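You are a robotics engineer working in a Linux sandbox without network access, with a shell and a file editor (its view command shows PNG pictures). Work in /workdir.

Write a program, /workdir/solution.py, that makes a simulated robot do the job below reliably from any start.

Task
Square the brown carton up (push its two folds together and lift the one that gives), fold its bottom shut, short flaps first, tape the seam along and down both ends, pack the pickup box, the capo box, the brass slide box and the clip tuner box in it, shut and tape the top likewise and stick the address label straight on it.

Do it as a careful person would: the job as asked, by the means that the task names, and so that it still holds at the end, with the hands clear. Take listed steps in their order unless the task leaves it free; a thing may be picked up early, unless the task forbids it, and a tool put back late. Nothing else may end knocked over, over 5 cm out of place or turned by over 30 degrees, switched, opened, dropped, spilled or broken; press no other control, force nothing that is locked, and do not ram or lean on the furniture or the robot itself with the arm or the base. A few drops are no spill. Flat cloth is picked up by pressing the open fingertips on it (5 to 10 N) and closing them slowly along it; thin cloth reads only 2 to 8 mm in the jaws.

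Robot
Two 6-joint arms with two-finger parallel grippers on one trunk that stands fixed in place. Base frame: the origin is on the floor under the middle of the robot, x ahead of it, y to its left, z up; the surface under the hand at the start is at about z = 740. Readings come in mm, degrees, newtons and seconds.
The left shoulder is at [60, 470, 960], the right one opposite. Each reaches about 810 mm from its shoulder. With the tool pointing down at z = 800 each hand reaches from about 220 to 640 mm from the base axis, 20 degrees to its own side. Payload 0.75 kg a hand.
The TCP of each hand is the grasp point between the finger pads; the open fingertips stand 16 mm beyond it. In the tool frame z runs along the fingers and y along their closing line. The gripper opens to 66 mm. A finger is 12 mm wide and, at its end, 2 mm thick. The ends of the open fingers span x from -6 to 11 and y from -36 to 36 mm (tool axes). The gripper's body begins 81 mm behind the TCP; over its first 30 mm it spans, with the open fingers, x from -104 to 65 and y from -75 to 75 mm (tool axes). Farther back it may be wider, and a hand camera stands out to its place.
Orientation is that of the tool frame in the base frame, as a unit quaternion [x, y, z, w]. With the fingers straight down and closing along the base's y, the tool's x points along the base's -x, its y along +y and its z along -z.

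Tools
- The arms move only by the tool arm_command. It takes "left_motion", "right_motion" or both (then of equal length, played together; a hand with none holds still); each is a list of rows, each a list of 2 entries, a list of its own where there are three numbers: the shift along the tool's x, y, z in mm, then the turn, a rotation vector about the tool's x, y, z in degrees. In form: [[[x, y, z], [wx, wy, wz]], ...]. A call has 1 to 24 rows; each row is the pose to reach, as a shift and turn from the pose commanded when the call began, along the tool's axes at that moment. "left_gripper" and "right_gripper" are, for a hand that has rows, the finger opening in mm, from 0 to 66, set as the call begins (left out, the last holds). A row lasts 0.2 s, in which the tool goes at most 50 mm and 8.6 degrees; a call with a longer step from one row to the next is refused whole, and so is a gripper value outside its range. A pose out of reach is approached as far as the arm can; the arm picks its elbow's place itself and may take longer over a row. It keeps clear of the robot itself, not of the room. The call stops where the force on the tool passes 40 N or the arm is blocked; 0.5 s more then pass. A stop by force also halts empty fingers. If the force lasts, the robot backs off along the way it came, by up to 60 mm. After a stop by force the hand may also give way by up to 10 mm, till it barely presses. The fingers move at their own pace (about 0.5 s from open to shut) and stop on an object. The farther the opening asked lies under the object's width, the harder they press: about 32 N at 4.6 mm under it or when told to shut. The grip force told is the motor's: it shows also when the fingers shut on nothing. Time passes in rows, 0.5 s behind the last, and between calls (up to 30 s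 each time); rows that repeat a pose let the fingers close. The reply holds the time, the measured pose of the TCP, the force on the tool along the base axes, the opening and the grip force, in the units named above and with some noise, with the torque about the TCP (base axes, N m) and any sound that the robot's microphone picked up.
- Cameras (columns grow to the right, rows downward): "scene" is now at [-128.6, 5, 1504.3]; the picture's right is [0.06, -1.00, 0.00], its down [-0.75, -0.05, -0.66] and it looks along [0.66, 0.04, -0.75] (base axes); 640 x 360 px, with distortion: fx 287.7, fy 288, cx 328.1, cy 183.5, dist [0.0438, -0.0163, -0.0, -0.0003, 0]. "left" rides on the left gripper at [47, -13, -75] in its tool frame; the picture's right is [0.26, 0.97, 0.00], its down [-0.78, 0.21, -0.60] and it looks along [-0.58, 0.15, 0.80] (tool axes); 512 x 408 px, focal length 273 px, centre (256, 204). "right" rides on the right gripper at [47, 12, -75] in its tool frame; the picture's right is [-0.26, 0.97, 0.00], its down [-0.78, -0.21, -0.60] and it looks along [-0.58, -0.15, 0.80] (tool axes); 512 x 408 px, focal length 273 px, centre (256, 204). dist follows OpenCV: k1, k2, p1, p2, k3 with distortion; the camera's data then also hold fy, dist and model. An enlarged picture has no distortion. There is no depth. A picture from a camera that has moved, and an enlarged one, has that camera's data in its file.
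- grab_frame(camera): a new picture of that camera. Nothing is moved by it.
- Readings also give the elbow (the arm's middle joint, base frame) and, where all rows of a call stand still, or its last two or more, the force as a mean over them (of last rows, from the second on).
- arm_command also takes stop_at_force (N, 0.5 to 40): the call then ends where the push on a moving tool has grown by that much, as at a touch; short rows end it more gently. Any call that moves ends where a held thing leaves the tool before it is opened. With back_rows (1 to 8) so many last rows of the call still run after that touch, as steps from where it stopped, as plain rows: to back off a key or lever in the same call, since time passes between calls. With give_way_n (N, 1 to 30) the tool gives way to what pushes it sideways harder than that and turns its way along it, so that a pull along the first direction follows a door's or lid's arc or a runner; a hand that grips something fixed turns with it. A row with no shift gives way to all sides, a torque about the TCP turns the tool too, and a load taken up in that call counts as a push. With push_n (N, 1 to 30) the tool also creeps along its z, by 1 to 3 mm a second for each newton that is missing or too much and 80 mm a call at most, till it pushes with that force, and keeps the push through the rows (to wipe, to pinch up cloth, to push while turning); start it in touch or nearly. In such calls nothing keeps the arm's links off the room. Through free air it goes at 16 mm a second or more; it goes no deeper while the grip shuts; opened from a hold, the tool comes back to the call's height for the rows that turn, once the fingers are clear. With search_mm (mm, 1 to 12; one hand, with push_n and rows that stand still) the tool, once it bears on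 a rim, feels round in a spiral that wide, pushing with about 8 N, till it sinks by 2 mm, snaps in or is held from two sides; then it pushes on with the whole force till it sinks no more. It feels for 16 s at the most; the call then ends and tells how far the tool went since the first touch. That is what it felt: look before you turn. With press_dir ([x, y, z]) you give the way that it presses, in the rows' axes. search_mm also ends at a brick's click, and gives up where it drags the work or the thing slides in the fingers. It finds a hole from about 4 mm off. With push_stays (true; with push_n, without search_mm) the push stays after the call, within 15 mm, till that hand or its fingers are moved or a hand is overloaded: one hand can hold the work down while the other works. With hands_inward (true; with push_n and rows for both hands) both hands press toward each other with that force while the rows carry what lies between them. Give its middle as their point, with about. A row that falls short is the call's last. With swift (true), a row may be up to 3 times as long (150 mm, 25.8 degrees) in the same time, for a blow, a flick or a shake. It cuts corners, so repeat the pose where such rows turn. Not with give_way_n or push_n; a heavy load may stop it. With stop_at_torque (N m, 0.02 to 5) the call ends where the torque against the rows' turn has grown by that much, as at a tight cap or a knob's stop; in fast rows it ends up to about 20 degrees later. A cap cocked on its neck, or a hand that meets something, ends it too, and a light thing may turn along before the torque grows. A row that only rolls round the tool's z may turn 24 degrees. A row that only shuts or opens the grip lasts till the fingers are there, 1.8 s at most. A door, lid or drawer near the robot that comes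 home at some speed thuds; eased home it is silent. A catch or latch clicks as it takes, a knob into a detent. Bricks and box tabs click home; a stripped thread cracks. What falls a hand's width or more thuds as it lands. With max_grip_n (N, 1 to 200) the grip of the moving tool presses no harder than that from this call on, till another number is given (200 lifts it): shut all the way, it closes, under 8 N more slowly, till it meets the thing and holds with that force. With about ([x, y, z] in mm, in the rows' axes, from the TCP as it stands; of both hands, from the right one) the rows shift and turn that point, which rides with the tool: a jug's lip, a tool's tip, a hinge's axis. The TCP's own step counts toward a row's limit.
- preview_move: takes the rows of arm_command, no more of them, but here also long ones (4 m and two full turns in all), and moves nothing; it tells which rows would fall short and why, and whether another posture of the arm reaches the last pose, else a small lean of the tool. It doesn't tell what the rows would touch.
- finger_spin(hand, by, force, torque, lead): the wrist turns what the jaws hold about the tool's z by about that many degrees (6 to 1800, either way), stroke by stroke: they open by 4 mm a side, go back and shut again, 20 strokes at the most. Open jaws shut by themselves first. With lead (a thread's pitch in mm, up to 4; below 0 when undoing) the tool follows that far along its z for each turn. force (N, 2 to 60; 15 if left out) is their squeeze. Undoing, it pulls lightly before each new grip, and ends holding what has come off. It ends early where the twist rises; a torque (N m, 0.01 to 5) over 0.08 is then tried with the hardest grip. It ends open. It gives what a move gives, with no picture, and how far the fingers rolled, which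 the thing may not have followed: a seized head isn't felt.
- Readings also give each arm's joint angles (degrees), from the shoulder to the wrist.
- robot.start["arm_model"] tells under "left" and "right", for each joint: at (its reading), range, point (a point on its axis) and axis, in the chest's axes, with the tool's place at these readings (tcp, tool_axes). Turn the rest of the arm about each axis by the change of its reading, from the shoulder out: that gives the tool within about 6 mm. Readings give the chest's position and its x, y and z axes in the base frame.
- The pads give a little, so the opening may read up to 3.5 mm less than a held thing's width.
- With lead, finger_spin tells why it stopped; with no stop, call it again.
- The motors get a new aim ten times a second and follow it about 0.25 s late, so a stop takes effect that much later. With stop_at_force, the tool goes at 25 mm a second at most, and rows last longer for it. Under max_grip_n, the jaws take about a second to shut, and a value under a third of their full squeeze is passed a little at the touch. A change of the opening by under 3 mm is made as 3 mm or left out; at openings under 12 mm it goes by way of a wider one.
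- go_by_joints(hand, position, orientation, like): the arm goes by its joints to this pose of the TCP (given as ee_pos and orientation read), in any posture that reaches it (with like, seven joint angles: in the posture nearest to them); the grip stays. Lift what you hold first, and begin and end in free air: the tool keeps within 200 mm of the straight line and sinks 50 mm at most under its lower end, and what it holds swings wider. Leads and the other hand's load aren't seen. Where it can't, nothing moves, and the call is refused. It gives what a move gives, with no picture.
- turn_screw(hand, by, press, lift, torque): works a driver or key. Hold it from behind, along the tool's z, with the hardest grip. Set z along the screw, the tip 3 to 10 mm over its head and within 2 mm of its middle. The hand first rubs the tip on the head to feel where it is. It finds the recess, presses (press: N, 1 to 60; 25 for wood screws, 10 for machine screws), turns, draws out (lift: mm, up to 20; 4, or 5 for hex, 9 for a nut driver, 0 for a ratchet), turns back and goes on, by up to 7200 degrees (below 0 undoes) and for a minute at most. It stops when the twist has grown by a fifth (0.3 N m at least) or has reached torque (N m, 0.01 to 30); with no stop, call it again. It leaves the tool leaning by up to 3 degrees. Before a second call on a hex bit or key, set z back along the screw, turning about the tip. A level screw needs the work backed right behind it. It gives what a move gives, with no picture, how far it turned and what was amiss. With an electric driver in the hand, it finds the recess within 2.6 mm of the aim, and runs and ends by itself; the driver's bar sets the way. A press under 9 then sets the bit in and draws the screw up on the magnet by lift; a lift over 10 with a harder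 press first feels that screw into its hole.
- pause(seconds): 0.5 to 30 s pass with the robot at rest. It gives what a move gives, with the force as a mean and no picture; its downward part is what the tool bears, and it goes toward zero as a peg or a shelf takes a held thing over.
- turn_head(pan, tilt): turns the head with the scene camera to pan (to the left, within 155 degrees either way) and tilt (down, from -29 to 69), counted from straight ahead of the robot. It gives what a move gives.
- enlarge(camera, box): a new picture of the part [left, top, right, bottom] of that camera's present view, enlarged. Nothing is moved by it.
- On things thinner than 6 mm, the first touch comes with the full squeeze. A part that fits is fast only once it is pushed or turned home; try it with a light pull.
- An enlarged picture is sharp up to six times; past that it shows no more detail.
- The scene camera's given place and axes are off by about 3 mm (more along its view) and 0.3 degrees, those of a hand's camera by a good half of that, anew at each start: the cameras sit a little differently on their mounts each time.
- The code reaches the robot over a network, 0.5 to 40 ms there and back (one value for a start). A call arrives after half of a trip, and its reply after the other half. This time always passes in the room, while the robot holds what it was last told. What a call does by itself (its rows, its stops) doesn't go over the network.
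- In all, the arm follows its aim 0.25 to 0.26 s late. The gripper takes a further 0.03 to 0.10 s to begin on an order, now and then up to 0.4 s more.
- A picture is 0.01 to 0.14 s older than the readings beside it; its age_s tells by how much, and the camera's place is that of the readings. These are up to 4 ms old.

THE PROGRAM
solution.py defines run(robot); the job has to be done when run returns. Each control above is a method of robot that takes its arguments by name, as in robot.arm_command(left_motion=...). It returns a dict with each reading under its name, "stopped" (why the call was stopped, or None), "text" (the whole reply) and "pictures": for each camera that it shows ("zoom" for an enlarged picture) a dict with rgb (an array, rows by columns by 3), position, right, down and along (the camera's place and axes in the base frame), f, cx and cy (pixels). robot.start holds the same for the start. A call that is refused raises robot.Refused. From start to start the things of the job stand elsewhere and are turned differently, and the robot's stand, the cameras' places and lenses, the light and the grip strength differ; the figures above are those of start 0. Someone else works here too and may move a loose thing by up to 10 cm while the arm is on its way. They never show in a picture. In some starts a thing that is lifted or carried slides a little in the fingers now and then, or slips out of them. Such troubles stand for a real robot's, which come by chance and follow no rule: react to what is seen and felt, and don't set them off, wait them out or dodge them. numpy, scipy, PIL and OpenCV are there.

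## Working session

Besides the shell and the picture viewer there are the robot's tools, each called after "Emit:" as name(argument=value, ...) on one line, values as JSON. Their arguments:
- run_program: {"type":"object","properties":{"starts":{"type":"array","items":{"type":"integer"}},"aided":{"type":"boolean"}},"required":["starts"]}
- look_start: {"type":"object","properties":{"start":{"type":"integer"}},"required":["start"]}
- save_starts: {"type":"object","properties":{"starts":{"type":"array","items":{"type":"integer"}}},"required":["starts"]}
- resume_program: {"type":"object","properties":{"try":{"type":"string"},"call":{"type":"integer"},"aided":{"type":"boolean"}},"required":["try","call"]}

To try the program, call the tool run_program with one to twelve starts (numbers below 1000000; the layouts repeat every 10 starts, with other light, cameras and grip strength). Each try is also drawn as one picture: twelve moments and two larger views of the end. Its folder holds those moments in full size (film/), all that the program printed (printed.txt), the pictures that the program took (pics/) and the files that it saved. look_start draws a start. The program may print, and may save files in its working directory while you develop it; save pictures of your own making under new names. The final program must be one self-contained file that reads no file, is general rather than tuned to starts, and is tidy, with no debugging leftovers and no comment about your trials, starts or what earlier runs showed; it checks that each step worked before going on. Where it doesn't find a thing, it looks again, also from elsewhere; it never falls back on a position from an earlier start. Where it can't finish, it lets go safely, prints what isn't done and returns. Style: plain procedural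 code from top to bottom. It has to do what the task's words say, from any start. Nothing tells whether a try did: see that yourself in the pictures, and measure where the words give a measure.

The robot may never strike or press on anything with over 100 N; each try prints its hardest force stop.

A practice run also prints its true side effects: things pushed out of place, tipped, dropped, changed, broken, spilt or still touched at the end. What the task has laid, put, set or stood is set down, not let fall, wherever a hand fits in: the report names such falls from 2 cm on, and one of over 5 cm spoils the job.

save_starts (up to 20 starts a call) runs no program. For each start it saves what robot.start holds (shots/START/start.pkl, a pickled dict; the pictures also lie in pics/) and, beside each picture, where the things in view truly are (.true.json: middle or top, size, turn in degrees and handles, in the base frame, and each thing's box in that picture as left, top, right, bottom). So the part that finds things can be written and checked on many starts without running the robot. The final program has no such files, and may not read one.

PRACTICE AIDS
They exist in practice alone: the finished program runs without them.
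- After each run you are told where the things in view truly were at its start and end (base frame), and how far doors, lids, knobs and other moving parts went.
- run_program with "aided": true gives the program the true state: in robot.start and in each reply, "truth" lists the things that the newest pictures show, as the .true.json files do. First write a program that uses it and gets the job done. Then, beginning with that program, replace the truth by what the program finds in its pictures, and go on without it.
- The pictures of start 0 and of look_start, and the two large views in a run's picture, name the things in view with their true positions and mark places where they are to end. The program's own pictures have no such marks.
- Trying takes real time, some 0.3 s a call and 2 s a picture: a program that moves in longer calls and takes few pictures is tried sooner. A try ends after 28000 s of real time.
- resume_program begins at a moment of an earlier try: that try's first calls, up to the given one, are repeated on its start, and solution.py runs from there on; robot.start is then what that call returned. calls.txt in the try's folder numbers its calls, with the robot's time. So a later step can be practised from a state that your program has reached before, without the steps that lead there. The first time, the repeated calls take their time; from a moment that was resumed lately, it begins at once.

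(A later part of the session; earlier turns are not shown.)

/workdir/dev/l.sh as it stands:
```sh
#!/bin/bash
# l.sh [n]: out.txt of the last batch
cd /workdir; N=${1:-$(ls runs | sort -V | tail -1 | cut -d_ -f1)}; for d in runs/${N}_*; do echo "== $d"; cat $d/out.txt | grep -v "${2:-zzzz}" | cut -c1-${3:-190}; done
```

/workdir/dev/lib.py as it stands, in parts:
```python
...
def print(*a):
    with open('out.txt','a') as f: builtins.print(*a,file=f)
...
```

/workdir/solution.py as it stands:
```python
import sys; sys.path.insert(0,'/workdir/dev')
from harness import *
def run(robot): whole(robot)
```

Emit:
run_program(starts=[401,410,411,412,413,414,415,416,417,418,419,428], aided=true)

```text
start 401: the program ran to its end; ended at 1424 s after 668 calls; force stops 0; side effects: none; picture: runs/137_start401/film.png
truly, at the start (base frame, mm): pickup box middle [364.0, 333.0, 758.0], turned -177.0 degrees; brown carton inside top [355.0, 149.0, 828.0], turned -119.0 degrees; capo box middle [449.0, -220.0, 753.0], turned 6.0 degrees; brass slide box middle [233.0, 295.0, 757.0], turned -11.0 degrees; clip tuner box middle [233.0, -230.0, 755.0], turned -13.0 degrees; address label middle [399.0, 472.0, 815.0], turned -66.0 degrees; brown carton back wall middle [313.0, -21.0, 752.0], turned to 178.0 degrees (shut 90.0, open 0.0); brown carton back bottom flap middle [231.0, 23.0, 752.0], turned to 0.0 degrees (shut 90.0, open 0.0); brown carton back top flap middle [395.0, -66.0, 752.0], turned to 0.0 degrees (shut 90.0, open 0.0); brown carton front bottom flap middle [312.0, 173.0, 742.0], turned to 0.0 degrees (shut 90.0, open 0.0); brown carton left wall middle [411.0, 159.0, 749.0], turned to 2.0 degrees (shut 90.0, open 0.0); brown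 carton left bottom flap middle [332.0, 202.0, 749.0], turned to 0.0 degrees (shut 90.0, open 0.0); brown carton front top flap middle [477.0, 83.0, 742.0], turned to 0.0 degrees (shut 90.0, open 0.0); brown carton left top flap middle [490.0, 116.0, 749.0], turned to 0.0 degrees (shut 90.0, open 0.0); label feeder middle [423.0, 483.0, 777.0], turned -66.0 degrees; carton leaflet middle [708.0, 25.0, 873.0], turned -88.0 degrees
truly, at the end (base frame, mm): brown carton middle [445.0, 7.0, 792.0], turned -37.0 degrees; brass slide box middle [433.0, -96.0, 790.0], turned 143.0 degrees; address label middle [424.0, -38.0, 845.0], turned -129.0 degrees; red tape gun middle [390.0, -398.0, 769.0], turned -7.0 degrees
truly, parts that move: brown carton back wall turns from 90 (shut) to 0 (open) degrees: 178 at the start, 45 to 178 on the way, 90.4 at the end; brown carton back bottom flap turns from 90 (shut) to 0 (open) degrees: 0 at the start, -1.5 to 90.3 on the way, 90 at the end; brown carton back top flap turns from 90 (shut) to 0 (open) degrees: 0 at the start, -2.4 to 90.3 on the way, 90 at the end; brown carton front bottom flap turns from 90 (shut) to 0 (open) degrees: 0 at the start, 0 to 90.3 on the way, 90 at the end; brown carton left wall turns from 90 (shut) to 0 (open) degrees: 2 at the start, 2 to 135 on the way, 89.6 at the end; brown carton left bottom flap turns from 90 (shut) to 0 (open) degrees: 0 at the start, 0 to 119.7 on the way, 89.7 at the end; brown carton front top flap turns from 90 (shut) to 0 (open) degrees: 0 at the start, -2 to 90.3 on the way, 90.2 at the end; brown carton left top flap turns from 90 (shut) to 0 (open) degrees: 0 at the start, 0 to 106.4 on the way, 89.9 at the end

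start 410: the program ran to its end; ended at 1318 s after 601 calls; force stops 0; side effects: none; picture: runs/137_start410/film.png
truly, at the start (base frame, mm): brown carton middle [452.0, 88.0, 742.0], turned -81.0 degrees; pickup box middle [623.0, 274.0, 758.0], turned -42.0 degrees; brown carton inside top [408.0, 81.0, 828.0], turned -81.0 degrees; capo box middle [549.0, -303.0, 753.0], turned 35.0 degrees; brass slide box middle [366.0, 305.0, 757.0], turned -17.0 degrees; clip tuner box middle [388.0, -270.0, 755.0], turned 7.0 degrees; address label middle [460.0, 448.0, 815.0], turned -105.0 degrees; label feeder middle [485.0, 441.0, 777.0], turned -105.0 degrees; brown carton left wall middle [447.0, 122.0, 749.0], turned to 2.0 degrees (shut 90.0, open 0.0); brown carton back bottom flap middle [385.0, -94.0, 752.0], turned to 0.0 degrees (shut 90.0, open 0.0); brown carton left bottom flap middle [358.0, 109.0, 749.0], turned to 0.0 degrees (shut 90.0, open 0.0); brown carton left top flap middle [536.0, 136.0, 749.0], turned to 0.0 degrees (shut 90.0, open 0.0); brown carton front bottom flap middle [359.0, 74.0, 742.0], turned to 0.0 degrees (shut 90.0, open 0.0); brown carton front top flap middle [545.0, 102.0, 742.0], turned to 0.0 degrees (shut 90.0, open 0.0); brown carton back wall middle [477.0, -80.0, 752.0], turned to 178.0 degrees (shut 90.0, open 0.0); brown carton back top flap middle [570.0, -66.0, 752.0], turned to 0.0 degrees (shut 90.0, open 0.0)
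truly, at the end (base frame, mm): brown carton middle [450.0, 11.0, 792.0], turned -36.0 degrees; brass slide box middle [435.0, -88.0, 790.0], turned -37.0 degrees; address label middle [424.0, -26.0, 846.0], turned -126.0 degrees; label feeder middle [485.0, 441.0, 777.0], turned -105.0 degrees; red tape gun middle [517.0, -443.0, 769.0], turned -2.0 degrees
truly, parts that move: brown carton left wall turns from 90 (shut) to 0 (open) degrees: 2 at the start, 2 to 135 on the way, 89.4 at the end; brown carton back bottom flap turns from 90 (shut) to 0 (open) degrees: 0 at the start, -1.6 to 90.3 on the way, 90 at the end; brown carton left bottom flap turns from 90 (shut) to 0 (open) degrees: 0 at the start, 0 to 120.1 on the way, 89.7 at the end; brown carton left top flap turns from 90 (shut) to 0 (open) degrees: 0 at the start, 0 to 106 on the way, 90 at the end; brown carton front bottom flap turns from 90 (shut) to 0 (open) degrees: 0 at the start, 0 to 90.3 on the way, 90 at the end; brown carton front top flap turns from 90 (shut) to 0 (open) degrees: 0 at the start, -2 to 90.3 on the way, 90.2 at the end; brown carton back wall turns from 90 (shut) to 0 (open) degrees: 178 at the start, 45 to 178 on the way, 90.6 at the end; brown carton back top flap turns from 90 (shut) to 0 (open) degrees: 0 at the start, -2.5 to 90.3 on the way, 89.9 at the end

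start 411: the program ran to its end; ended at 1424 s after 675 calls; force stops 0; side effects: none; picture: runs/137_start411/film.png
truly, at the start (base frame, mm): pickup box middle [364.0, 333.0, 758.0], turned -177.0 degrees; brown carton inside top [355.0, 149.0, 828.0], turned -119.0 degrees; capo box middle [449.0, -220.0, 753.0], turned 6.0 degrees; brass slide box middle [233.0, 295.0, 757.0], turned -11.0 degrees; clip tuner box middle [233.0, -230.0, 755.0], turned -13.0 degrees; address label middle [399.0, 472.0, 815.0], turned -66.0 degrees; brown carton back wall middle [313.0, -21.0, 752.0], turned to 178.0 degrees (shut 90.0, open 0.0); brown carton back top flap middle [395.0, -66.0, 752.0], turned to 0.0 degrees (shut 90.0, open 0.0); brown carton back bottom flap middle [231.0, 23.0, 752.0], turned to 0.0 degrees (shut 90.0, open 0.0); brown carton left bottom flap middle [332.0, 202.0, 749.0], turned to 0.0 degrees (shut 90.0, open 0.0); label feeder middle [423.0, 483.0, 777.0], turned -66.0 degrees; brown carton front top flap middle [477.0, 83.0, 742.0], turned to 0.0 degrees (shut 90.0, open 0.0); brown carton left wall middle [411.0, 159.0, 749.0], turned to 2.0 degrees (shut 90.0, open 0.0); brown carton front bottom flap middle [312.0, 173.0, 742.0], turned to 0.0 degrees (shut 90.0, open 0.0); brown carton left top flap middle [490.0, 116.0, 749.0], turned to 0.0 degrees (shut 90.0, open 0.0); carton leaflet middle [708.0, 25.0, 873.0], turned -88.0 degrees
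truly, at the end (base frame, mm): brown carton middle [442.0, 7.0, 792.0], turned -37.0 degrees; brass slide box middle [428.0, -97.0, 790.0], turned 142.0 degrees; address label middle [419.0, -34.0, 845.0], turned -127.0 degrees; red tape gun middle [391.0, -394.0, 769.0], turned -8.0 degrees
truly, parts that move: brown carton back wall turns from 90 (shut) to 0 (open) degrees: 178 at the start, 45 to 178 on the way, 90.4 at the end; brown carton back top flap turns from 90 (shut) to 0 (open) degrees: 0 at the start, -1.6 to 90.3 on the way, 89.9 at the end; brown carton back bottom flap turns from 90 (shut) to 0 (open) degrees: 0 at the start, -2 to 90.3 on the way, 90 at the end; brown carton left bottom flap turns from 90 (shut) to 0 (open) degrees: 0 at the start, 0 to 119.3 on the way, 89.7 at the end; brown carton front top flap turns from 90 (shut) to 0 (open) degrees: 0 at the start, -1.6 to 90.3 on the way, 90.2 at the end; brown carton left wall turns from 90 (shut) to 0 (open) degrees: 2 at the start, 2 to 135 on the way, 89.6 at the end; brown carton front bottom flap turns from 90 (shut) to 0 (open) degrees: 0 at the start, 0 to 90.3 on the way, 90 at the end; brown carton left top flap turns from 90 (shut) to 0 (open) degrees: 0 at the start, 0 to 104.9 on the way, 90 at the end

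start 412: the program ran to its end; ended at 1377 s after 654 calls; force stops 0; side effects: none; picture: runs/137_start412/film.png
truly, at the start (base frame, mm): pickup box middle [352.0, 341.0, 758.0], turned -57.0 degrees; brown carton inside top [377.0, 80.0, 828.0], turned -101.0 degrees; capo box middle [453.0, -356.0, 753.0], turned -169.0 degrees; brass slide box middle [680.0, 151.0, 757.0], turned -177.0 degrees; clip tuner box middle [350.0, -269.0, 755.0], turned -77.0 degrees; address label middle [565.0, 333.0, 815.0], turned -66.0 degrees; brown carton left bottom flap middle [338.0, 123.0, 749.0], turned to 0.0 degrees (shut 90.0, open 0.0); brown carton back wall middle [389.0, -95.0, 752.0], turned to 178.0 degrees (shut 90.0, open 0.0); brown carton back bottom flap middle [297.0, -78.0, 752.0], turned to 0.0 degrees (shut 90.0, open 0.0); brown carton left wall middle [427.0, 106.0, 749.0], turned to 2.0 degrees (shut 90.0, open 0.0); brown carton front bottom flap middle [328.0, 89.0, 742.0], turned to 0.0 degrees (shut 90.0, open 0.0); brown carton back top flap middle [482.0, -113.0, 752.0], turned to 0.0 degrees (shut 90.0, open 0.0); brown carton left top flap middle [515.0, 90.0, 749.0], turned to 0.0 degrees (shut 90.0, open 0.0); brown carton front top flap middle [513.0, 54.0, 742.0], turned to 0.0 degrees (shut 90.0, open 0.0); label feeder middle [589.0, 344.0, 777.0], turned -66.0 degrees; carton leaflet middle [734.0, -151.0, 873.0], turned -107.0 degrees
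truly, at the end (base frame, mm): brown carton middle [451.0, 16.0, 792.0], turned -36.0 degrees; brass slide box middle [360.0, -22.0, 800.0], turned -36.0 degrees; address label middle [428.0, -22.0, 845.0], turned -125.0 degrees; red tape gun middle [539.0, -483.0, 769.0], turned -1.0 degrees
truly, parts that move: brown carton left bottom flap turns from 90 (shut) to 0 (open) degrees: 0 at the start, 0 to 120.6 on the way, 89.7 at the end; brown carton back wall turns from 90 (shut) to 0 (open) degrees: 178 at the start, 45 to 178 on the way, 90.7 at the end; brown carton back bottom flap turns from 90 (shut) to 0 (open) degrees: 0 at the start, -2.1 to 90.3 on the way, 90 at the end; brown carton left wall turns from 90 (shut) to 0 (open) degrees: 2 at the start, 2 to 135 on the way, 89.3 at the end; brown carton front bottom flap turns from 90 (shut) to 0 (open) degrees: 0 at the start, 0 to 90.3 on the way, 90 at the end; brown carton back top flap turns from 90 (shut) to 0 (open) degrees: 0 at the start, -2.2 to 90.3 on the way, 89.9 at the end; brown carton left top flap turns from 90 (shut) to 0 (open) degrees: 0 at the start, 0 to 103.9 on the way, 90 at the end; brown carton front top flap turns from 90 (shut) to 0 (open) degrees: 0 at the start, -1.9 to 90.3 on the way, 90.2 at the end

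start 413: the program ran to its end; ended at 1350 s after 650 calls; force stops 0; side effects: none; picture: runs/137_start413/film.png
truly, at the start (base frame, mm): brown carton middle [440.0, 135.0, 742.0], turned -90.0 degrees; pickup box middle [465.0, 320.0, 758.0], turned -2.0 degrees; brown carton inside top [395.0, 135.0, 828.0], turned -90.0 degrees; capo box middle [465.0, -218.0, 753.0], turned 2.0 degrees; brass slide box middle [353.0, 358.0, 757.0], turned -42.0 degrees; clip tuner box middle [340.0, -225.0, 755.0], turned 4.0 degrees; address label middle [475.0, 440.0, 815.0], turned -90.0 degrees; brown carton back bottom flap middle [346.0, -35.0, 752.0], turned to 0.0 degrees (shut 90.0, open 0.0); brown carton back wall middle [440.0, -35.0, 752.0], turned to 178.0 degrees (shut 90.0, open 0.0); brown carton front bottom flap middle [346.0, 135.0, 742.0], turned to 0.0 degrees (shut 90.0, open 0.0); label feeder middle [501.0, 440.0, 777.0], turned -90.0 degrees; brown carton back top flap middle [534.0, -35.0, 752.0], turned to 0.0 degrees (shut 90.0, open 0.0); brown carton left bottom flap middle [350.0, 170.0, 749.0], turned to 0.0 degrees (shut 90.0, open 0.0); brown carton left wall middle [440.0, 170.0, 749.0], turned to 2.0 degrees (shut 90.0, open 0.0); brown carton front top flap middle [534.0, 135.0, 742.0], turned to 0.0 degrees (shut 90.0, open 0.0); brown carton left top flap middle [530.0, 170.0, 749.0], turned to 0.0 degrees (shut 90.0, open 0.0)
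truly, at the end (base frame, mm): brown carton middle [452.0, 13.0, 792.0], turned -36.0 degrees; brass slide box middle [365.0, -33.0, 800.0], turned -36.0 degrees; address label middle [427.0, -25.0, 845.0], turned -127.0 degrees; label feeder middle [501.0, 440.0, 777.0], turned -90.0 degrees; red tape gun middle [469.0, -348.0, 769.0], turned 9.0 degrees
truly, parts that move: brown carton back bottom flap turns from 90 (shut) to 0 (open) degrees: 0 at the start, -1.5 to 90.3 on the way, 90 at the end; brown carton back wall turns from 90 (shut) to 0 (open) degrees: 178 at the start, 45 to 178 on the way, 90.4 at the end; brown carton front bottom flap turns from 90 (shut) to 0 (open) degrees: 0 at the start, -1 to 90.3 on the way, 90 at the end; brown carton back top flap turns from 90 (shut) to 0 (open) degrees: 0 at the start, -1.6 to 90.3 on the way, 89.9 at the end; brown carton left bottom flap turns from 90 (shut) to 0 (open) degrees: 0 at the start, 0 to 121.1 on the way, 89.7 at the end; brown carton left wall turns from 90 (shut) to 0 (open) degrees: 2 at the start, 2 to 135 on the way, 89.6 at the end; brown carton front top flap turns from 90 (shut) to 0 (open) degrees: 0 at the start, -1.9 to 90.3 on the way, 90.2 at the end; brown carton left top flap turns from 90 (shut) to 0 (open) degrees: 0 at the start, 0 to 102.1 on the way, 90 at the end

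start 414: the program ran to its end; ended at 1369 s after 635 calls; force stops 0; side effects: none; picture: runs/137_start414/film.png
truly, at the start (base frame, mm): brown carton middle [371.0, 101.0, 742.0], turned -91.0 degrees; pickup box middle [402.0, 328.0, 758.0], turned -13.0 degrees; brown carton inside top [326.0, 102.0, 828.0], turned -91.0 degrees; capo box middle [461.0, -228.0, 753.0], turned 4.0 degrees; brass slide box middle [346.0, 428.0, 757.0], turned 152.0 degrees; clip tuner box middle [343.0, -226.0, 755.0], turned 158.0 degrees; address label middle [558.0, 421.0, 815.0], turned -121.0 degrees; brown carton back wall middle [368.0, -68.0, 752.0], turned to 178.0 degrees (shut 90.0, open 0.0); brown carton back bottom flap middle [274.0, -67.0, 752.0], turned to 0.0 degrees (shut 90.0, open 0.0); brown carton back top flap middle [461.0, -70.0, 752.0], turned to 0.0 degrees (shut 90.0, open 0.0); brown carton front bottom flap middle [277.0, 103.0, 742.0], turned to 0.0 degrees (shut 90.0, open 0.0); brown carton left wall middle [371.0, 137.0, 749.0], turned to 2.0 degrees (shut 90.0, open 0.0); brown carton left bottom flap middle [281.0, 138.0, 749.0], turned to 0.0 degrees (shut 90.0, open 0.0); brown carton front top flap middle [465.0, 100.0, 742.0], turned to 0.0 degrees (shut 90.0, open 0.0); brown carton left top flap middle [461.0, 135.0, 749.0], turned to 0.0 degrees (shut 90.0, open 0.0); label feeder middle [581.0, 408.0, 777.0], turned -121.0 degrees
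truly, at the end (base frame, mm): brown carton middle [450.0, 13.0, 792.0], turned -38.0 degrees; brass slide box middle [433.0, -88.0, 790.0], turned -38.0 degrees; address label middle [426.0, -22.0, 845.0], turned -128.0 degrees; red tape gun middle [506.0, -391.0, 769.0], turned 23.0 degrees
truly, parts that move: brown carton back wall turns from 90 (shut) to 0 (open) degrees: 178 at the start, 45 to 178 on the way, 90.5 at the end; brown carton back bottom flap turns from 90 (shut) to 0 (open) degrees: 0 at the start, -2 to 90.3 on the way, 90 at the end; brown carton back top flap turns from 90 (shut) to 0 (open) degrees: 0 at the start, -4.4 to 90.3 on the way, 89.9 at the end; brown carton front bottom flap turns from 90 (shut) to 0 (open) degrees: 0 at the start, 0 to 90.3 on the way, 90 at the end; brown carton left wall turns from 90 (shut) to 0 (open) degrees: 2 at the start, 2 to 135 on the way, 89.5 at the end; brown carton left bottom flap turns from 90 (shut) to 0 (open) degrees: 0 at the start, 0 to 120.5 on the way, 89.7 at the end; brown carton front top flap turns from 90 (shut) to 0 (open) degrees: 0 at the start, -2.1 to 90.3 on the way, 90.3 at the end; brown carton left top flap turns from 90 (shut) to 0 (open) degrees: 0 at the start, 0 to 105.4 on the way, 90 at the end

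start 415: the program ran to its end; ended at 1418 s after 683 calls; force stops 0; side effects: none; picture: runs/137_start415/film.png
truly, at the start (base frame, mm): brown carton middle [490.0, 135.0, 742.0], turned -90.0 degrees; pickup box middle [515.0, 320.0, 758.0], turned -2.0 degrees; brown carton inside top [445.0, 135.0, 828.0], turned -90.0 degrees; capo box middle [515.0, -218.0, 753.0], turned 2.0 degrees; brass slide box middle [379.0, 356.0, 757.0], turned -10.0 degrees; clip tuner box middle [390.0, -225.0, 755.0], turned 4.0 degrees; address label middle [525.0, 440.0, 815.0], turned -90.0 degrees; brown carton back bottom flap middle [396.0, -35.0, 752.0], turned to 0.0 degrees (shut 90.0, open 0.0); brown carton left bottom flap middle [400.0, 170.0, 749.0], turned to 0.0 degrees (shut 90.0, open 0.0); label feeder middle [551.0, 440.0, 777.0], turned -90.0 degrees; brown carton left wall middle [490.0, 170.0, 749.0], turned to 2.0 degrees (shut 90.0, open 0.0); brown carton front bottom flap middle [396.0, 135.0, 742.0], turned to 0.0 degrees (shut 90.0, open 0.0); brown carton back wall middle [490.0, -35.0, 752.0], turned to 178.0 degrees (shut 90.0, open 0.0); brown carton left top flap middle [580.0, 170.0, 749.0], turned to 0.0 degrees (shut 90.0, open 0.0); brown carton front top flap middle [584.0, 135.0, 742.0], turned to 0.0 degrees (shut 90.0, open 0.0); brown carton back top flap middle [584.0, -35.0, 752.0], turned to 0.0 degrees (shut 90.0, open 0.0)
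truly, at the end (base frame, mm): brown carton middle [437.0, 11.0, 792.0], turned -36.0 degrees; brass slide box middle [429.0, -97.0, 790.0], turned 144.0 degrees; address label middle [415.0, -29.0, 845.0], turned -126.0 degrees; label feeder middle [551.0, 440.0, 777.0], turned -90.0 degrees
truly, parts that move: brown carton back bottom flap turns from 90 (shut) to 0 (open) degrees: 0 at the start, -1.5 to 90.3 on the way, 90 at the end; brown carton left bottom flap turns from 90 (shut) to 0 (open) degrees: 0 at the start, 0 to 118.9 on the way, 89.7 at the end; brown carton left wall turns from 90 (shut) to 0 (open) degrees: 2 at the start, 2 to 135 on the way, 89.6 at the end; brown carton front bottom flap turns from 90 (shut) to 0 (open) degrees: 0 at the start, 0 to 90.3 on the way, 90 at the end; brown carton back wall turns from 90 (shut) to 0 (open) degrees: 178 at the start, 45 to 178 on the way, 90.4 at the end; brown carton left top flap turns from 90 (shut) to 0 (open) degrees: 0 at the start, 0 to 105.6 on the way, 90 at the end; brown carton front top flap turns from 90 (shut) to 0 (open) degrees: 0 at the start, -1.9 to 90.3 on the way, 90.2 at the end; brown carton back top flap turns from 90 (shut) to 0 (open) degrees: 0 at the start, -4.2 to 90.3 on the way, 89.9 at the end

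start 416: the program ran to its end; ended at 1359 s after 642 calls; force stops 0; side effects: none; picture: runs/137_start416/film.png
truly, at the start (base frame, mm): brown carton middle [476.0, 102.0, 742.0], turned -96.0 degrees; pickup box middle [508.0, 316.0, 758.0], turned 30.0 degrees; brown carton inside top [432.0, 107.0, 828.0], turned -96.0 degrees; capo box middle [403.0, -223.0, 753.0], turned -11.0 degrees; brass slide box middle [394.0, 286.0, 757.0], turned -25.0 degrees; clip tuner box middle [306.0, -239.0, 755.0], turned -98.0 degrees; address label middle [440.0, 471.0, 815.0], turned -74.0 degrees; brown carton back bottom flap middle [366.0, -57.0, 752.0], turned to 0.0 degrees (shut 90.0, open 0.0); label feeder middle [465.0, 478.0, 777.0], turned -74.0 degrees; brown carton back wall middle [459.0, -67.0, 752.0], turned to 178.0 degrees (shut 90.0, open 0.0); brown carton front bottom flap middle [383.0, 112.0, 742.0], turned to 0.0 degrees (shut 90.0, open 0.0); brown carton left bottom flap middle [390.0, 147.0, 749.0], turned to 0.0 degrees (shut 90.0, open 0.0); brown carton left wall middle [480.0, 137.0, 749.0], turned to 2.0 degrees (shut 90.0, open 0.0); brown carton back top flap middle [552.0, -76.0, 752.0], turned to 0.0 degrees (shut 90.0, open 0.0); brown carton front top flap middle [570.0, 93.0, 742.0], turned to 0.0 degrees (shut 90.0, open 0.0); brown carton left top flap middle [569.0, 128.0, 749.0], turned to 0.0 degrees (shut 90.0, open 0.0)
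truly, at the end (base frame, mm): brown carton middle [449.0, 10.0, 792.0], turned -37.0 degrees; brass slide box middle [437.0, -92.0, 790.0], turned -36.0 degrees; clip tuner box middle [353.0, -33.0, 798.0], turned -37.0 degrees; address label middle [423.0, -29.0, 845.0], turned -126.0 degrees
truly, parts that move: brown carton back bottom flap turns from 90 (shut) to 0 (open) degrees: 0 at the start, -2.2 to 90.3 on the way, 90 at the end; brown carton back wall turns from 90 (shut) to 0 (open) degrees: 178 at the start, 45 to 178 on the way, 90.4 at the end; brown carton front bottom flap turns from 90 (shut) to 0 (open) degrees: 0 at the start, 0 to 90.3 on the way, 90 at the end; brown carton left bottom flap turns from 90 (shut) to 0 (open) degrees: 0 at the start, 0 to 120.5 on the way, 89.7 at the end; brown carton left wall turns from 90 (shut) to 0 (open) degrees: 2 at the start, 2 to 135 on the way, 89.6 at the end; brown carton back top flap turns from 90 (shut) to 0 (open) degrees: 0 at the start, -2.4 to 90.3 on the way, 89.9 at the end; brown carton front top flap turns from 90 (shut) to 0 (open) degrees: 0 at the start, -2 to 90.3 on the way, 90.2 at the end; brown carton left top flap turns from 90 (shut) to 0 (open) degrees: 0 at the start, 0 to 106.6 on the way, 90 at the end

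start 417: the program ran to its end; ended at 1366 s after 652 calls; force stops 0; side effects: none; picture: runs/137_start417/film.png
truly, at the start (base frame, mm): brown carton middle [390.0, 135.0, 742.0], turned -90.0 degrees; pickup box middle [314.0, 406.0, 758.0], turned -5.0 degrees; brown carton inside top [345.0, 135.0, 828.0], turned -90.0 degrees; capo box middle [415.0, -218.0, 753.0], turned 2.0 degrees; brass slide box middle [384.0, 296.0, 757.0], turned 150.0 degrees; clip tuner box middle [290.0, -225.0, 755.0], turned 4.0 degrees; address label middle [425.0, 440.0, 815.0], turned -90.0 degrees; brown carton back bottom flap middle [296.0, -35.0, 752.0], turned to 0.0 degrees (shut 90.0, open 0.0); brown carton back wall middle [390.0, -35.0, 752.0], turned to 178.0 degrees (shut 90.0, open 0.0); brown carton front bottom flap middle [296.0, 135.0, 742.0], turned to 0.0 degrees (shut 90.0, open 0.0); label feeder middle [451.0, 440.0, 777.0], turned -90.0 degrees; brown carton left bottom flap middle [300.0, 170.0, 749.0], turned to 0.0 degrees (shut 90.0, open 0.0); brown carton back top flap middle [484.0, -35.0, 752.0], turned to 0.0 degrees (shut 90.0, open 0.0); brown carton left wall middle [390.0, 170.0, 749.0], turned to 2.0 degrees (shut 90.0, open 0.0); brown carton front top flap middle [484.0, 135.0, 742.0], turned to 0.0 degrees (shut 90.0, open 0.0); brown carton left top flap middle [480.0, 170.0, 749.0], turned to 0.0 degrees (shut 90.0, open 0.0)
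truly, at the end (base frame, mm): brown carton middle [450.0, 10.0, 792.0], turned -37.0 degrees; brass slide box middle [435.0, -88.0, 790.0], turned -38.0 degrees; address label middle [427.0, -26.0, 845.0], turned -127.0 degrees; label feeder middle [451.0, 440.0, 777.0], turned -90.0 degrees; red tape gun middle [420.0, -346.0, 769.0], turned 9.0 degrees
truly, parts that move: brown carton back bottom flap turns from 90 (shut) to 0 (open) degrees: 0 at the start, -2.7 to 90.3 on the way, 90 at the end; brown carton back wall turns from 90 (shut) to 0 (open) degrees: 178 at the start, 45 to 178 on the way, 90.3 at the end; brown carton front bottom flap turns from 90 (shut) to 0 (open) degrees: 0 at the start, 0 to 90.3 on the way, 90 at the end; brown carton left bottom flap turns from 90 (shut) to 0 (open) degrees: 0 at the start, 0 to 119.9 on the way, 89.7 at the end; brown carton back top flap turns from 90 (shut) to 0 (open) degrees: 0 at the start, -4.5 to 90.3 on the way, 89.9 at the end; brown carton left wall turns from 90 (shut) to 0 (open) degrees: 2 at the start, 2 to 135 on the way, 89.7 at the end; brown carton front top flap turns from 90 (shut) to 0 (open) degrees: 0 at the start, -2.3 to 90.3 on the way, 90.2 at the end; brown carton left top flap turns from 90 (shut) to 0 (open) degrees: 0 at the start, 0 to 105 on the way, 89.9 at the end

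start 418: the program ran to its end; ended at 1415 s after 684 calls; force stops 0; side effects: none; picture: runs/137_start418/film.png
truly, at the start (base frame, mm): pickup box middle [365.0, 320.0, 758.0], turned -2.0 degrees; brown carton inside top [295.0, 135.0, 828.0], turned -90.0 degrees; capo box middle [365.0, -218.0, 753.0], turned 2.0 degrees; brass slide box middle [241.0, 356.0, 757.0], turned -155.0 degrees; clip tuner box middle [240.0, -225.0, 755.0], turned 4.0 degrees; address label middle [375.0, 440.0, 815.0], turned -90.0 degrees; brown carton back bottom flap middle [246.0, -35.0, 752.0], turned to 0.0 degrees (shut 90.0, open 0.0); brown carton back wall middle [340.0, -35.0, 752.0], turned to 178.0 degrees (shut 90.0, open 0.0); brown carton front bottom flap middle [246.0, 135.0, 742.0], turned to 0.0 degrees (shut 90.0, open 0.0); brown carton back top flap middle [434.0, -35.0, 752.0], turned to 0.0 degrees (shut 90.0, open 0.0); label feeder middle [401.0, 440.0, 777.0], turned -90.0 degrees; brown carton left bottom flap middle [250.0, 170.0, 749.0], turned to 0.0 degrees (shut 90.0, open 0.0); brown carton left wall middle [340.0, 170.0, 749.0], turned to 2.0 degrees (shut 90.0, open 0.0); brown carton front top flap middle [434.0, 135.0, 742.0], turned to 0.0 degrees (shut 90.0, open 0.0); brown carton left top flap middle [430.0, 170.0, 749.0], turned to 0.0 degrees (shut 90.0, open 0.0); red tape gun middle [364.0, -356.0, 769.0], turned 10.0 degrees
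truly, at the end (base frame, mm): brown carton middle [450.0, 14.0, 792.0], turned -36.0 degrees; brass slide box middle [364.0, -29.0, 800.0], turned 144.0 degrees; address label middle [431.0, -31.0, 845.0], turned -128.0 degrees; label feeder middle [401.0, 440.0, 777.0], turned -90.0 degrees; red tape gun middle [360.0, -356.0, 769.0], turned 9.0 degrees
truly, parts that move: brown carton back bottom flap turns from 90 (shut) to 0 (open) degrees: 0 at the start, -2.1 to 90.3 on the way, 90 at the end; brown carton back wall turns from 90 (shut) to 0 (open) degrees: 178 at the start, 45 to 178 on the way, 90.4 at the end; brown carton front bottom flap turns from 90 (shut) to 0 (open) degrees: 0 at the start, 0 to 90.3 on the way, 90 at the end; brown carton back top flap turns from 90 (shut) to 0 (open) degrees: 0 at the start, -2.4 to 90.3 on the way, 90 at the end; brown carton left bottom flap turns from 90 (shut) to 0 (open) degrees: 0 at the start, 0 to 121.1 on the way, 89.7 at the end; brown carton left wall turns from 90 (shut) to 0 (open) degrees: 2 at the start, 2 to 135 on the way, 89.6 at the end; brown carton front top flap turns from 90 (shut) to 0 (open) degrees: 0 at the start, -1.8 to 90.3 on the way, 90.2 at the end; brown carton left top flap turns from 90 (shut) to 0 (open) degrees: 0 at the start, 0 to 103.9 on the way, 89.9 at the end

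start 419: the program ran to its end; ended at 1348 s after 640 calls; force stops 0; side effects: none; picture: runs/137_start419/film.png
truly, at the start (base frame, mm): brown carton middle [427.0, 97.0, 742.0], turned -91.0 degrees; pickup box middle [424.0, 334.0, 758.0], turned 10.0 degrees; brown carton inside top [382.0, 97.0, 828.0], turned -91.0 degrees; capo box middle [505.0, -228.0, 753.0], turned 5.0 degrees; brass slide box middle [318.0, 352.0, 757.0], turned 159.0 degrees; clip tuner box middle [310.0, -243.0, 755.0], turned -8.0 degrees; address label middle [582.0, 398.0, 815.0], turned -91.0 degrees; brown carton back bottom flap middle [331.0, -72.0, 752.0], turned to 0.0 degrees (shut 90.0, open 0.0); brown carton back wall middle [425.0, -73.0, 752.0], turned to 178.0 degrees (shut 90.0, open 0.0); brown carton front bottom flap middle [333.0, 98.0, 742.0], turned to 0.0 degrees (shut 90.0, open 0.0); brown carton back top flap middle [519.0, -74.0, 752.0], turned to 0.0 degrees (shut 90.0, open 0.0); brown carton left bottom flap middle [337.0, 133.0, 749.0], turned to 0.0 degrees (shut 90.0, open 0.0); brown carton left wall middle [427.0, 132.0, 749.0], turned to 2.0 degrees (shut 90.0, open 0.0); label feeder middle [608.0, 397.0, 777.0], turned -91.0 degrees; brown carton front top flap middle [520.0, 96.0, 742.0], turned to 0.0 degrees (shut 90.0, open 0.0); brown carton left top flap middle [517.0, 131.0, 749.0], turned to 0.0 degrees (shut 90.0, open 0.0)
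truly, at the end (base frame, mm): brown carton middle [458.0, 9.0, 792.0], turned -38.0 degrees; brass slide box middle [441.0, -88.0, 790.0], turned -38.0 degrees; address label middle [431.0, -28.0, 845.0], turned -128.0 degrees
truly, parts that move: brown carton back bottom flap turns from 90 (shut) to 0 (open) degrees: 0 at the start, -1.6 to 90.3 on the way, 90 at the end; brown carton back wall turns from 90 (shut) to 0 (open) degrees: 178 at the start, 45 to 178 on the way, 90.5 at the end; brown carton front bottom flap turns from 90 (shut) to 0 (open) degrees: 0 at the start, 0 to 90.3 on the way, 90 at the end; brown carton back top flap turns from 90 (shut) to 0 (open) degrees: 0 at the start, -1.7 to 90.3 on the way, 89.9 at the end; brown carton left bottom flap turns from 90 (shut) to 0 (open) degrees: 0 at the start, 0 to 120.3 on the way, 89.7 at the end; brown carton left wall turns from 90 (shut) to 0 (open) degrees: 2 at the start, 2 to 135 on the way, 89.5 at the end; brown carton front top flap turns from 90 (shut) to 0 (open) degrees: 0 at the start, -2.2 to 90.3 on the way, 90.2 at the end; brown carton left top flap turns from 90 (shut) to 0 (open) degrees: 0 at the start, 0 to 104.4 on the way, 89.9 at the end

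start 428: the program ran to its end; ended at 1429 s after 684 calls; force stops 0; side effects: none; picture: runs/137_start428/film.png
truly, at the start (base frame, mm): brown carton middle [340.0, 135.0, 742.0], turned -90.0 degrees; pickup box middle [365.0, 320.0, 758.0], turned -2.0 degrees; brown carton inside top [295.0, 135.0, 828.0], turned -90.0 degrees; capo box middle [365.0, -218.0, 753.0], turned 2.0 degrees; brass slide box middle [241.0, 356.0, 757.0], turned -155.0 degrees; clip tuner box middle [240.0, -225.0, 755.0], turned 4.0 degrees; address label middle [375.0, 440.0, 815.0], turned -90.0 degrees; brown carton back bottom flap middle [246.0, -35.0, 752.0], turned to 0.0 degrees (shut 90.0, open 0.0); brown carton back wall middle [340.0, -35.0, 752.0], turned to 178.0 degrees (shut 90.0, open 0.0); label feeder middle [401.0, 440.0, 777.0], turned -90.0 degrees; brown carton back top flap middle [434.0, -35.0, 752.0], turned to 0.0 degrees (shut 90.0, open 0.0); brown carton front bottom flap middle [246.0, 135.0, 742.0], turned to 0.0 degrees (shut 90.0, open 0.0); brown carton left bottom flap middle [250.0, 170.0, 749.0], turned to 0.0 degrees (shut 90.0, open 0.0); brown carton left wall middle [340.0, 170.0, 749.0], turned to 2.0 degrees (shut 90.0, open 0.0); brown carton front top flap middle [434.0, 135.0, 742.0], turned to 0.0 degrees (shut 90.0, open 0.0); brown carton left top flap middle [430.0, 170.0, 749.0], turned to 0.0 degrees (shut 90.0, open 0.0)
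truly, at the end (base frame, mm): brown carton middle [447.0, 14.0, 792.0], turned -37.0 degrees; brass slide box middle [432.0, -89.0, 790.0], turned -37.0 degrees; clip tuner box middle [351.0, -25.0, 798.0], turned -37.0 degrees; address label middle [421.0, -26.0, 845.0], turned -127.0 degrees; label feeder middle [401.0, 440.0, 777.0], turned -90.0 degrees; red tape gun middle [358.0, -349.0, 769.0], turned 9.0 degrees
truly, parts that move: brown carton back bottom flap turns from 90 (shut) to 0 (open) degrees: 0 at the start, -1.9 to 90.3 on the way, 90 at the end; brown carton back wall turns from 90 (shut) to 0 (open) degrees: 178 at the start, 45 to 178 on the way, 90.5 at the end; brown carton back top flap turns from 90 (shut) to 0 (open) degrees: 0 at the start, -3.5 to 90.3 on the way, 89.9 at the end; brown carton front bottom flap turns from 90 (shut) to 0 (open) degrees: 0 at the start, 0 to 90.3 on the way, 90 at the end; brown carton left bottom flap turns from 90 (shut) to 0 (open) degrees: 0 at the start, 0 to 121 on the way, 89.7 at the end; brown carton left wall turns from 90 (shut) to 0 (open) degrees: 2 at the start, 2 to 135 on the way, 89.5 at the end; brown carton front top flap turns from 90 (shut) to 0 (open) degrees: 0 at the start, -2.2 to 90.3 on the way, 90.2 at the end; brown carton left top flap turns from 90 (shut) to 0 (open) degrees: 0 at the start, 0 to 105.2 on the way, 89.9 at the end
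```

```bash
cd /workdir && cat src/*.py > solution.py && wc -l solution.py && awk 'length>120' solution.py | wc -l && python3 -c "import ast;ast.parse(open('solution.py').read());print('ok')" && ls src && cp solution.py tmp/solution_v4.py && diff tmp/solution_v3.py solution.py
```

```text
2091 solution.py
0
ok
10_base.py
20_cam.py
30_see.py
40_find.py
45_carton.py
50_boxes.py
60_square.py
65_flaps.py
70_tape.py
75_flip.py
80_label.py
90_run.py
1536c1536
<     """Tool poses from above down to the lying gun, turned a little if the wrist needs that."""
---
>     """Tool poses that come down behind the tape roll to the lying gun, turned a little if the wrist needs that."""
1538,1539c1538,1539
<     ways = [[pose(tool[:3, 3] + UP * z, turn(UP, yaw) @ tool[:3, :3] @ turn(Y, z / 6)) for z in (70, 35, 0)]
<             for yaw in sorted(range(-14, 15), key=abs)]
---
>     ways = [[pose(tool[:3, 3] + UP * z - gun[:3, 0] * back, turn(UP, yaw) @ tool[:3, :3] @ turn(Y, z / 6))
>              for z, back in ((70, 10), (35, 11), (0, 0))] for yaw in sorted(range(-14, 15), key=abs)]
1606a1607
>             S.gun_home = gun if S.gun_home is None else S.gun_home
1612c1613
<                 S.gun, S.gun_home = None, gun if S.gun_home is None else S.gun_home
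---
>                 S.gun = None
```

```bash
cd /workdir && cat dev/s.sh; dev/s.sh 137 | cut -c1-220 | head -80
```

```text
#!/bin/bash
cd /workdir; dev/l.sh "$1" zzzz 420 | grep -v "^[0-9]* s[35] [0-9]*:[a-z_]* *$" | sed -e 's/[0-9]*:short(0) [0-9]*:short(2) [0-9]*:long(3) [0-9]*:long(1) [0-9]*:hold_shut/FOLD/' -e 's/[0-9]*:take_gun \(press[^F]*F[-0-9.]*\) [0-9]*:start_tape [0-9]*:end_tape [0-9]*:is_taped=True/TAPE \1/' -e 's/[0-9]*:sway_tube(146) [0-9]*:sway_tube(145)/SWAY/' -e 's/=\[([0-9,|.-]*) [0-9.]*\]//' -e 's/[0-9]*:(pickup) [0-9]*:(capo) [0-9]*:(brass ) [0-9]*:(clip t)/ALL4/' | grep -v "^Done\|s3 $\|s6 ALL4 $\|s8 [0-9]*:take_label [0-9]*:label_error=[^:]*$"
== runs/137_start401
93 s2 101:(pickup) 126:(capo) 150:(clip t) 175:drag_flat 184:drag_flat 193:open_tube(14) SWAY  @[405 -56] -78.0
239 s4 FOLD 289:slide_gun 288:take_gun press[-17.7   6.1   6.5] F-6.8 312:start_tape 320:end_tape 340:slide_gun 350:is_taped=True  @[ 345 -144] -37.0
492 s7 495:shift_carton FOLD 553:slide_gun 552:take_gun press[-17.2   6.2   5.5] F-7.0 576:start_tape 584:end_tape 604:slide_gun 614:is_taped=True  @[445   7] -37.0
649 s9 652:label_error=[ 7.7 -4.7 -1.9] 
== runs/137_start410
  [113] STOP stopped in row 9 (left hand): the held thing left the tool
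93 s2 101:(brass ) 120:open_tube(14) SWAY  @[404 -50] -79.0
166 s4 FOLD 215:take_gun press[-14.4   5.2   6.8] F-7.2 231:start_tape 239:end_tape 261:slide_gun 271:is_taped=True  @[ 354 -152] -35.0
  [345] STOP stopped in row 5 (right hand): the held thing left the tool
300 s6 305:(pickup) 334:(capo) 362:(capo) 390:(brass ) 417:(clip t) 
439 s7 442:shift_carton FOLD TAPE press[-15.9   4.6   6.5] F-6.9  @[449   8] -37.0
582 s9 585:label_error=[ 1.5 -0.7 -0.2] 
== runs/137_start411
93 s2 101:(pickup) 126:(capo) 150:(clip t) 175:drag_flat 184:drag_flat 193:drag_flat 202:open_tube(14) SWAY  @[405 -47] -77.0
248 s4 FOLD 298:slide_gun 297:take_gun press[-19.5   7.6   5.8] F-6.7 321:start_tape 329:end_tape 349:slide_gun 359:is_taped=True  @[ 338 -132] -34.0
499 s7 502:shift_carton FOLD 560:slide_gun 559:take_gun press[-18.3   5.2   6.2] F-7.0 583:start_tape 591:end_tape 611:slide_gun 621:is_taped=True  @[442   7] -37.0
656 s9 659:label_error=[ 4.7 -2.8 -0.9] 
== runs/137_start412
93 s2 101:(pickup) 125:(brass ) 149:(clip t) 172:open_tube(14) SWAY  @[405 -47] -78.0
218 s4 FOLD TAPE press[-14.9   5.4   6.1] F-7.6  @[ 350 -144] -37.0
342 s6 347:(pickup) 375:(capo) 403:(brass ) 421:(brass ) EXC pack_boxes>need 
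Trouble in the step 'pack the boxes': the brass slide box is out of reach.
441 s6 446:(brass ) 473:(clip t) 
495 s7 498:shift_carton FOLD TAPE press[-19.7   6.3   7.9] F-6.8  @[451  14] -36.0
635 s9 638:label_error=[1.2 0.2 0.5] 
== runs/137_start413
93 s2 ALL4 199:drag_flat 208:open_tube(14) SWAY  @[413 -34] -78.0
254 s4 FOLD TAPE press[-16.1   5.3   4.8] F-7.4  @[ 354 -143] -36.0
490 s7 493:shift_carton FOLD TAPE press[-18.3   4.3   6.8] F-6.4  @[452  12] -36.0
631 s9 634:label_error=[ 1.3 -0.8 -0.4] 
== runs/137_start414
92 s2 100:(pickup) 124:(capo) 152:(clip t) 177:open_tube(14)=None 192:open_tube(15) SWAY rw=87 @[402 -58] -81.0
  [290] right hand out of reach, approached as far as the arm can : row 6 (row 6: the arm can't take that pose from this posture; short by 5.0 mm and 2.0 degrees)
238 s4 FOLD TAPE press[-21.9   7.4   6.1] F-6.2  @[ 341 -134] -38.0
476 s7 479:shift_carton FOLD TAPE press[-19.6   4.4   6. ] F-6.6  @[449  11] -38.0
616 s9 619:label_error=[ 1.3  2.3 -0. ] 
== runs/137_start415
93 s2 ALL4 200:drag_flat 209:open_tube(14) SWAY  @[402 -42] -78.0
255 s4 258:short(0) 266:short(2) 274:long(3) 287:shift_carton 296:long(1) 306:hold_shut TAPE press[-17.7   5.6   5.9] F-6.7  @[ 355 -150] -36.0
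387 s6 ALL4 502:(clip t) 
523 s7 526:shift_carton FOLD TAPE press[-17.7   5.    6.8] F-6.6  @[438  10] -36.0
664 s9 667:label_error=[ 4.7 -0.8 -0.5] 
== runs/137_start416
93 s2 101:(pickup) 124:(capo) 150:(clip t) 173:open_tube(14) SWAY  @[409 -49] -78.0
219 s4 FOLD TAPE press[-17.9   5.7   7.3] F-6.4  @[ 347 -139] -38.0
  [387] STOP stopped in row 7 (right hand): the held thing left the tool
341 s6 346:(pickup) 375:(capo) 406:(capo) 435:(brass ) 462:(clip t) 
484 s7 487:shift_carton FOLD TAPE press[-18.    7.1   5.9] F-6.6  @[450   8] -37.0
623 s9 626:label_error=[ 1.5 -2.1  0.1] 
== runs/137_start417
93 s2 ALL4 182:drag_flat 191:open_tube(14) SWAY  @[403 -50] -80.0
237 s4 FOLD TAPE press[-19.    5.    6.6] F-6.7  @[ 342 -142] -37.0
360 s6 ALL4 474:(clip t) 
496 s7 499:shift_carton FOLD TAPE press[-19.7   5.6   4.9] F-6.4  @[450   8] -38.0
633 s9 636:label_error=[ 2.1  1.9 -0.3] 
== runs/137_start418
93 s2 ALL4 201:drag_flat 210:open_tube(14) SWAY  @[408 -57] -80.0
256 s4 FOLD 306:slide_gun 305:take_gun press[-19.    6.2   6.1] F-6.9 329:start_tape 337:end_tape 358:slide_gun 368:is_taped=True  @[ 346 -137] -35.0
507 s7 510:shift_carton FOLD 568:slide_gun 567:take_gun press[-18.9   4.9   7.5] F-6.7 591:start_tape 599:end_tape 620:slide_gun 630:is_taped=True  @[450  12] -36.0
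665 s9 668:label_error=[ 9.7 -2.7 -1.9] 
== runs/137_start419
93 s2 ALL4 198:open_tube(14) SWAY  @[411 -39] -79.0
244 s4 FOLD TAPE press[-23.9   6.9   6.3] F-6.1  @[ 351 -130] -37.0
479 s7 482:shift_carton FOLD TAPE press[-24.5   5.7   6.4] F-5.5  @[458   9] -38.0
621 s9 624:label_error=[ 0.8 -1.  -0.2] 
== runs/137_start428
92 s2 ALL4 200:drag_flat 209:open_tube(14) SWAY  @[403 -47] -80.0
255 s4 FOLD 305:slide_gun 304:take_gun press[-18.2   4.    6.1] F-7.4 328:start_tape 336:end_tape 357:slide_gun 367:is_taped=True  @[ 346 -134] -38.0
507 s7 510:shift_carton FOLD 568:slide_gun 567:take_gun press[-18.3   5.7   6.5] F-7.1 591:start_tape 599:end_tape 620:slide_gun 630:is_taped=True  @[447  13] -37.0
665 s9 668:label_error=[ 0.9 -1.8 -0.7] 
```

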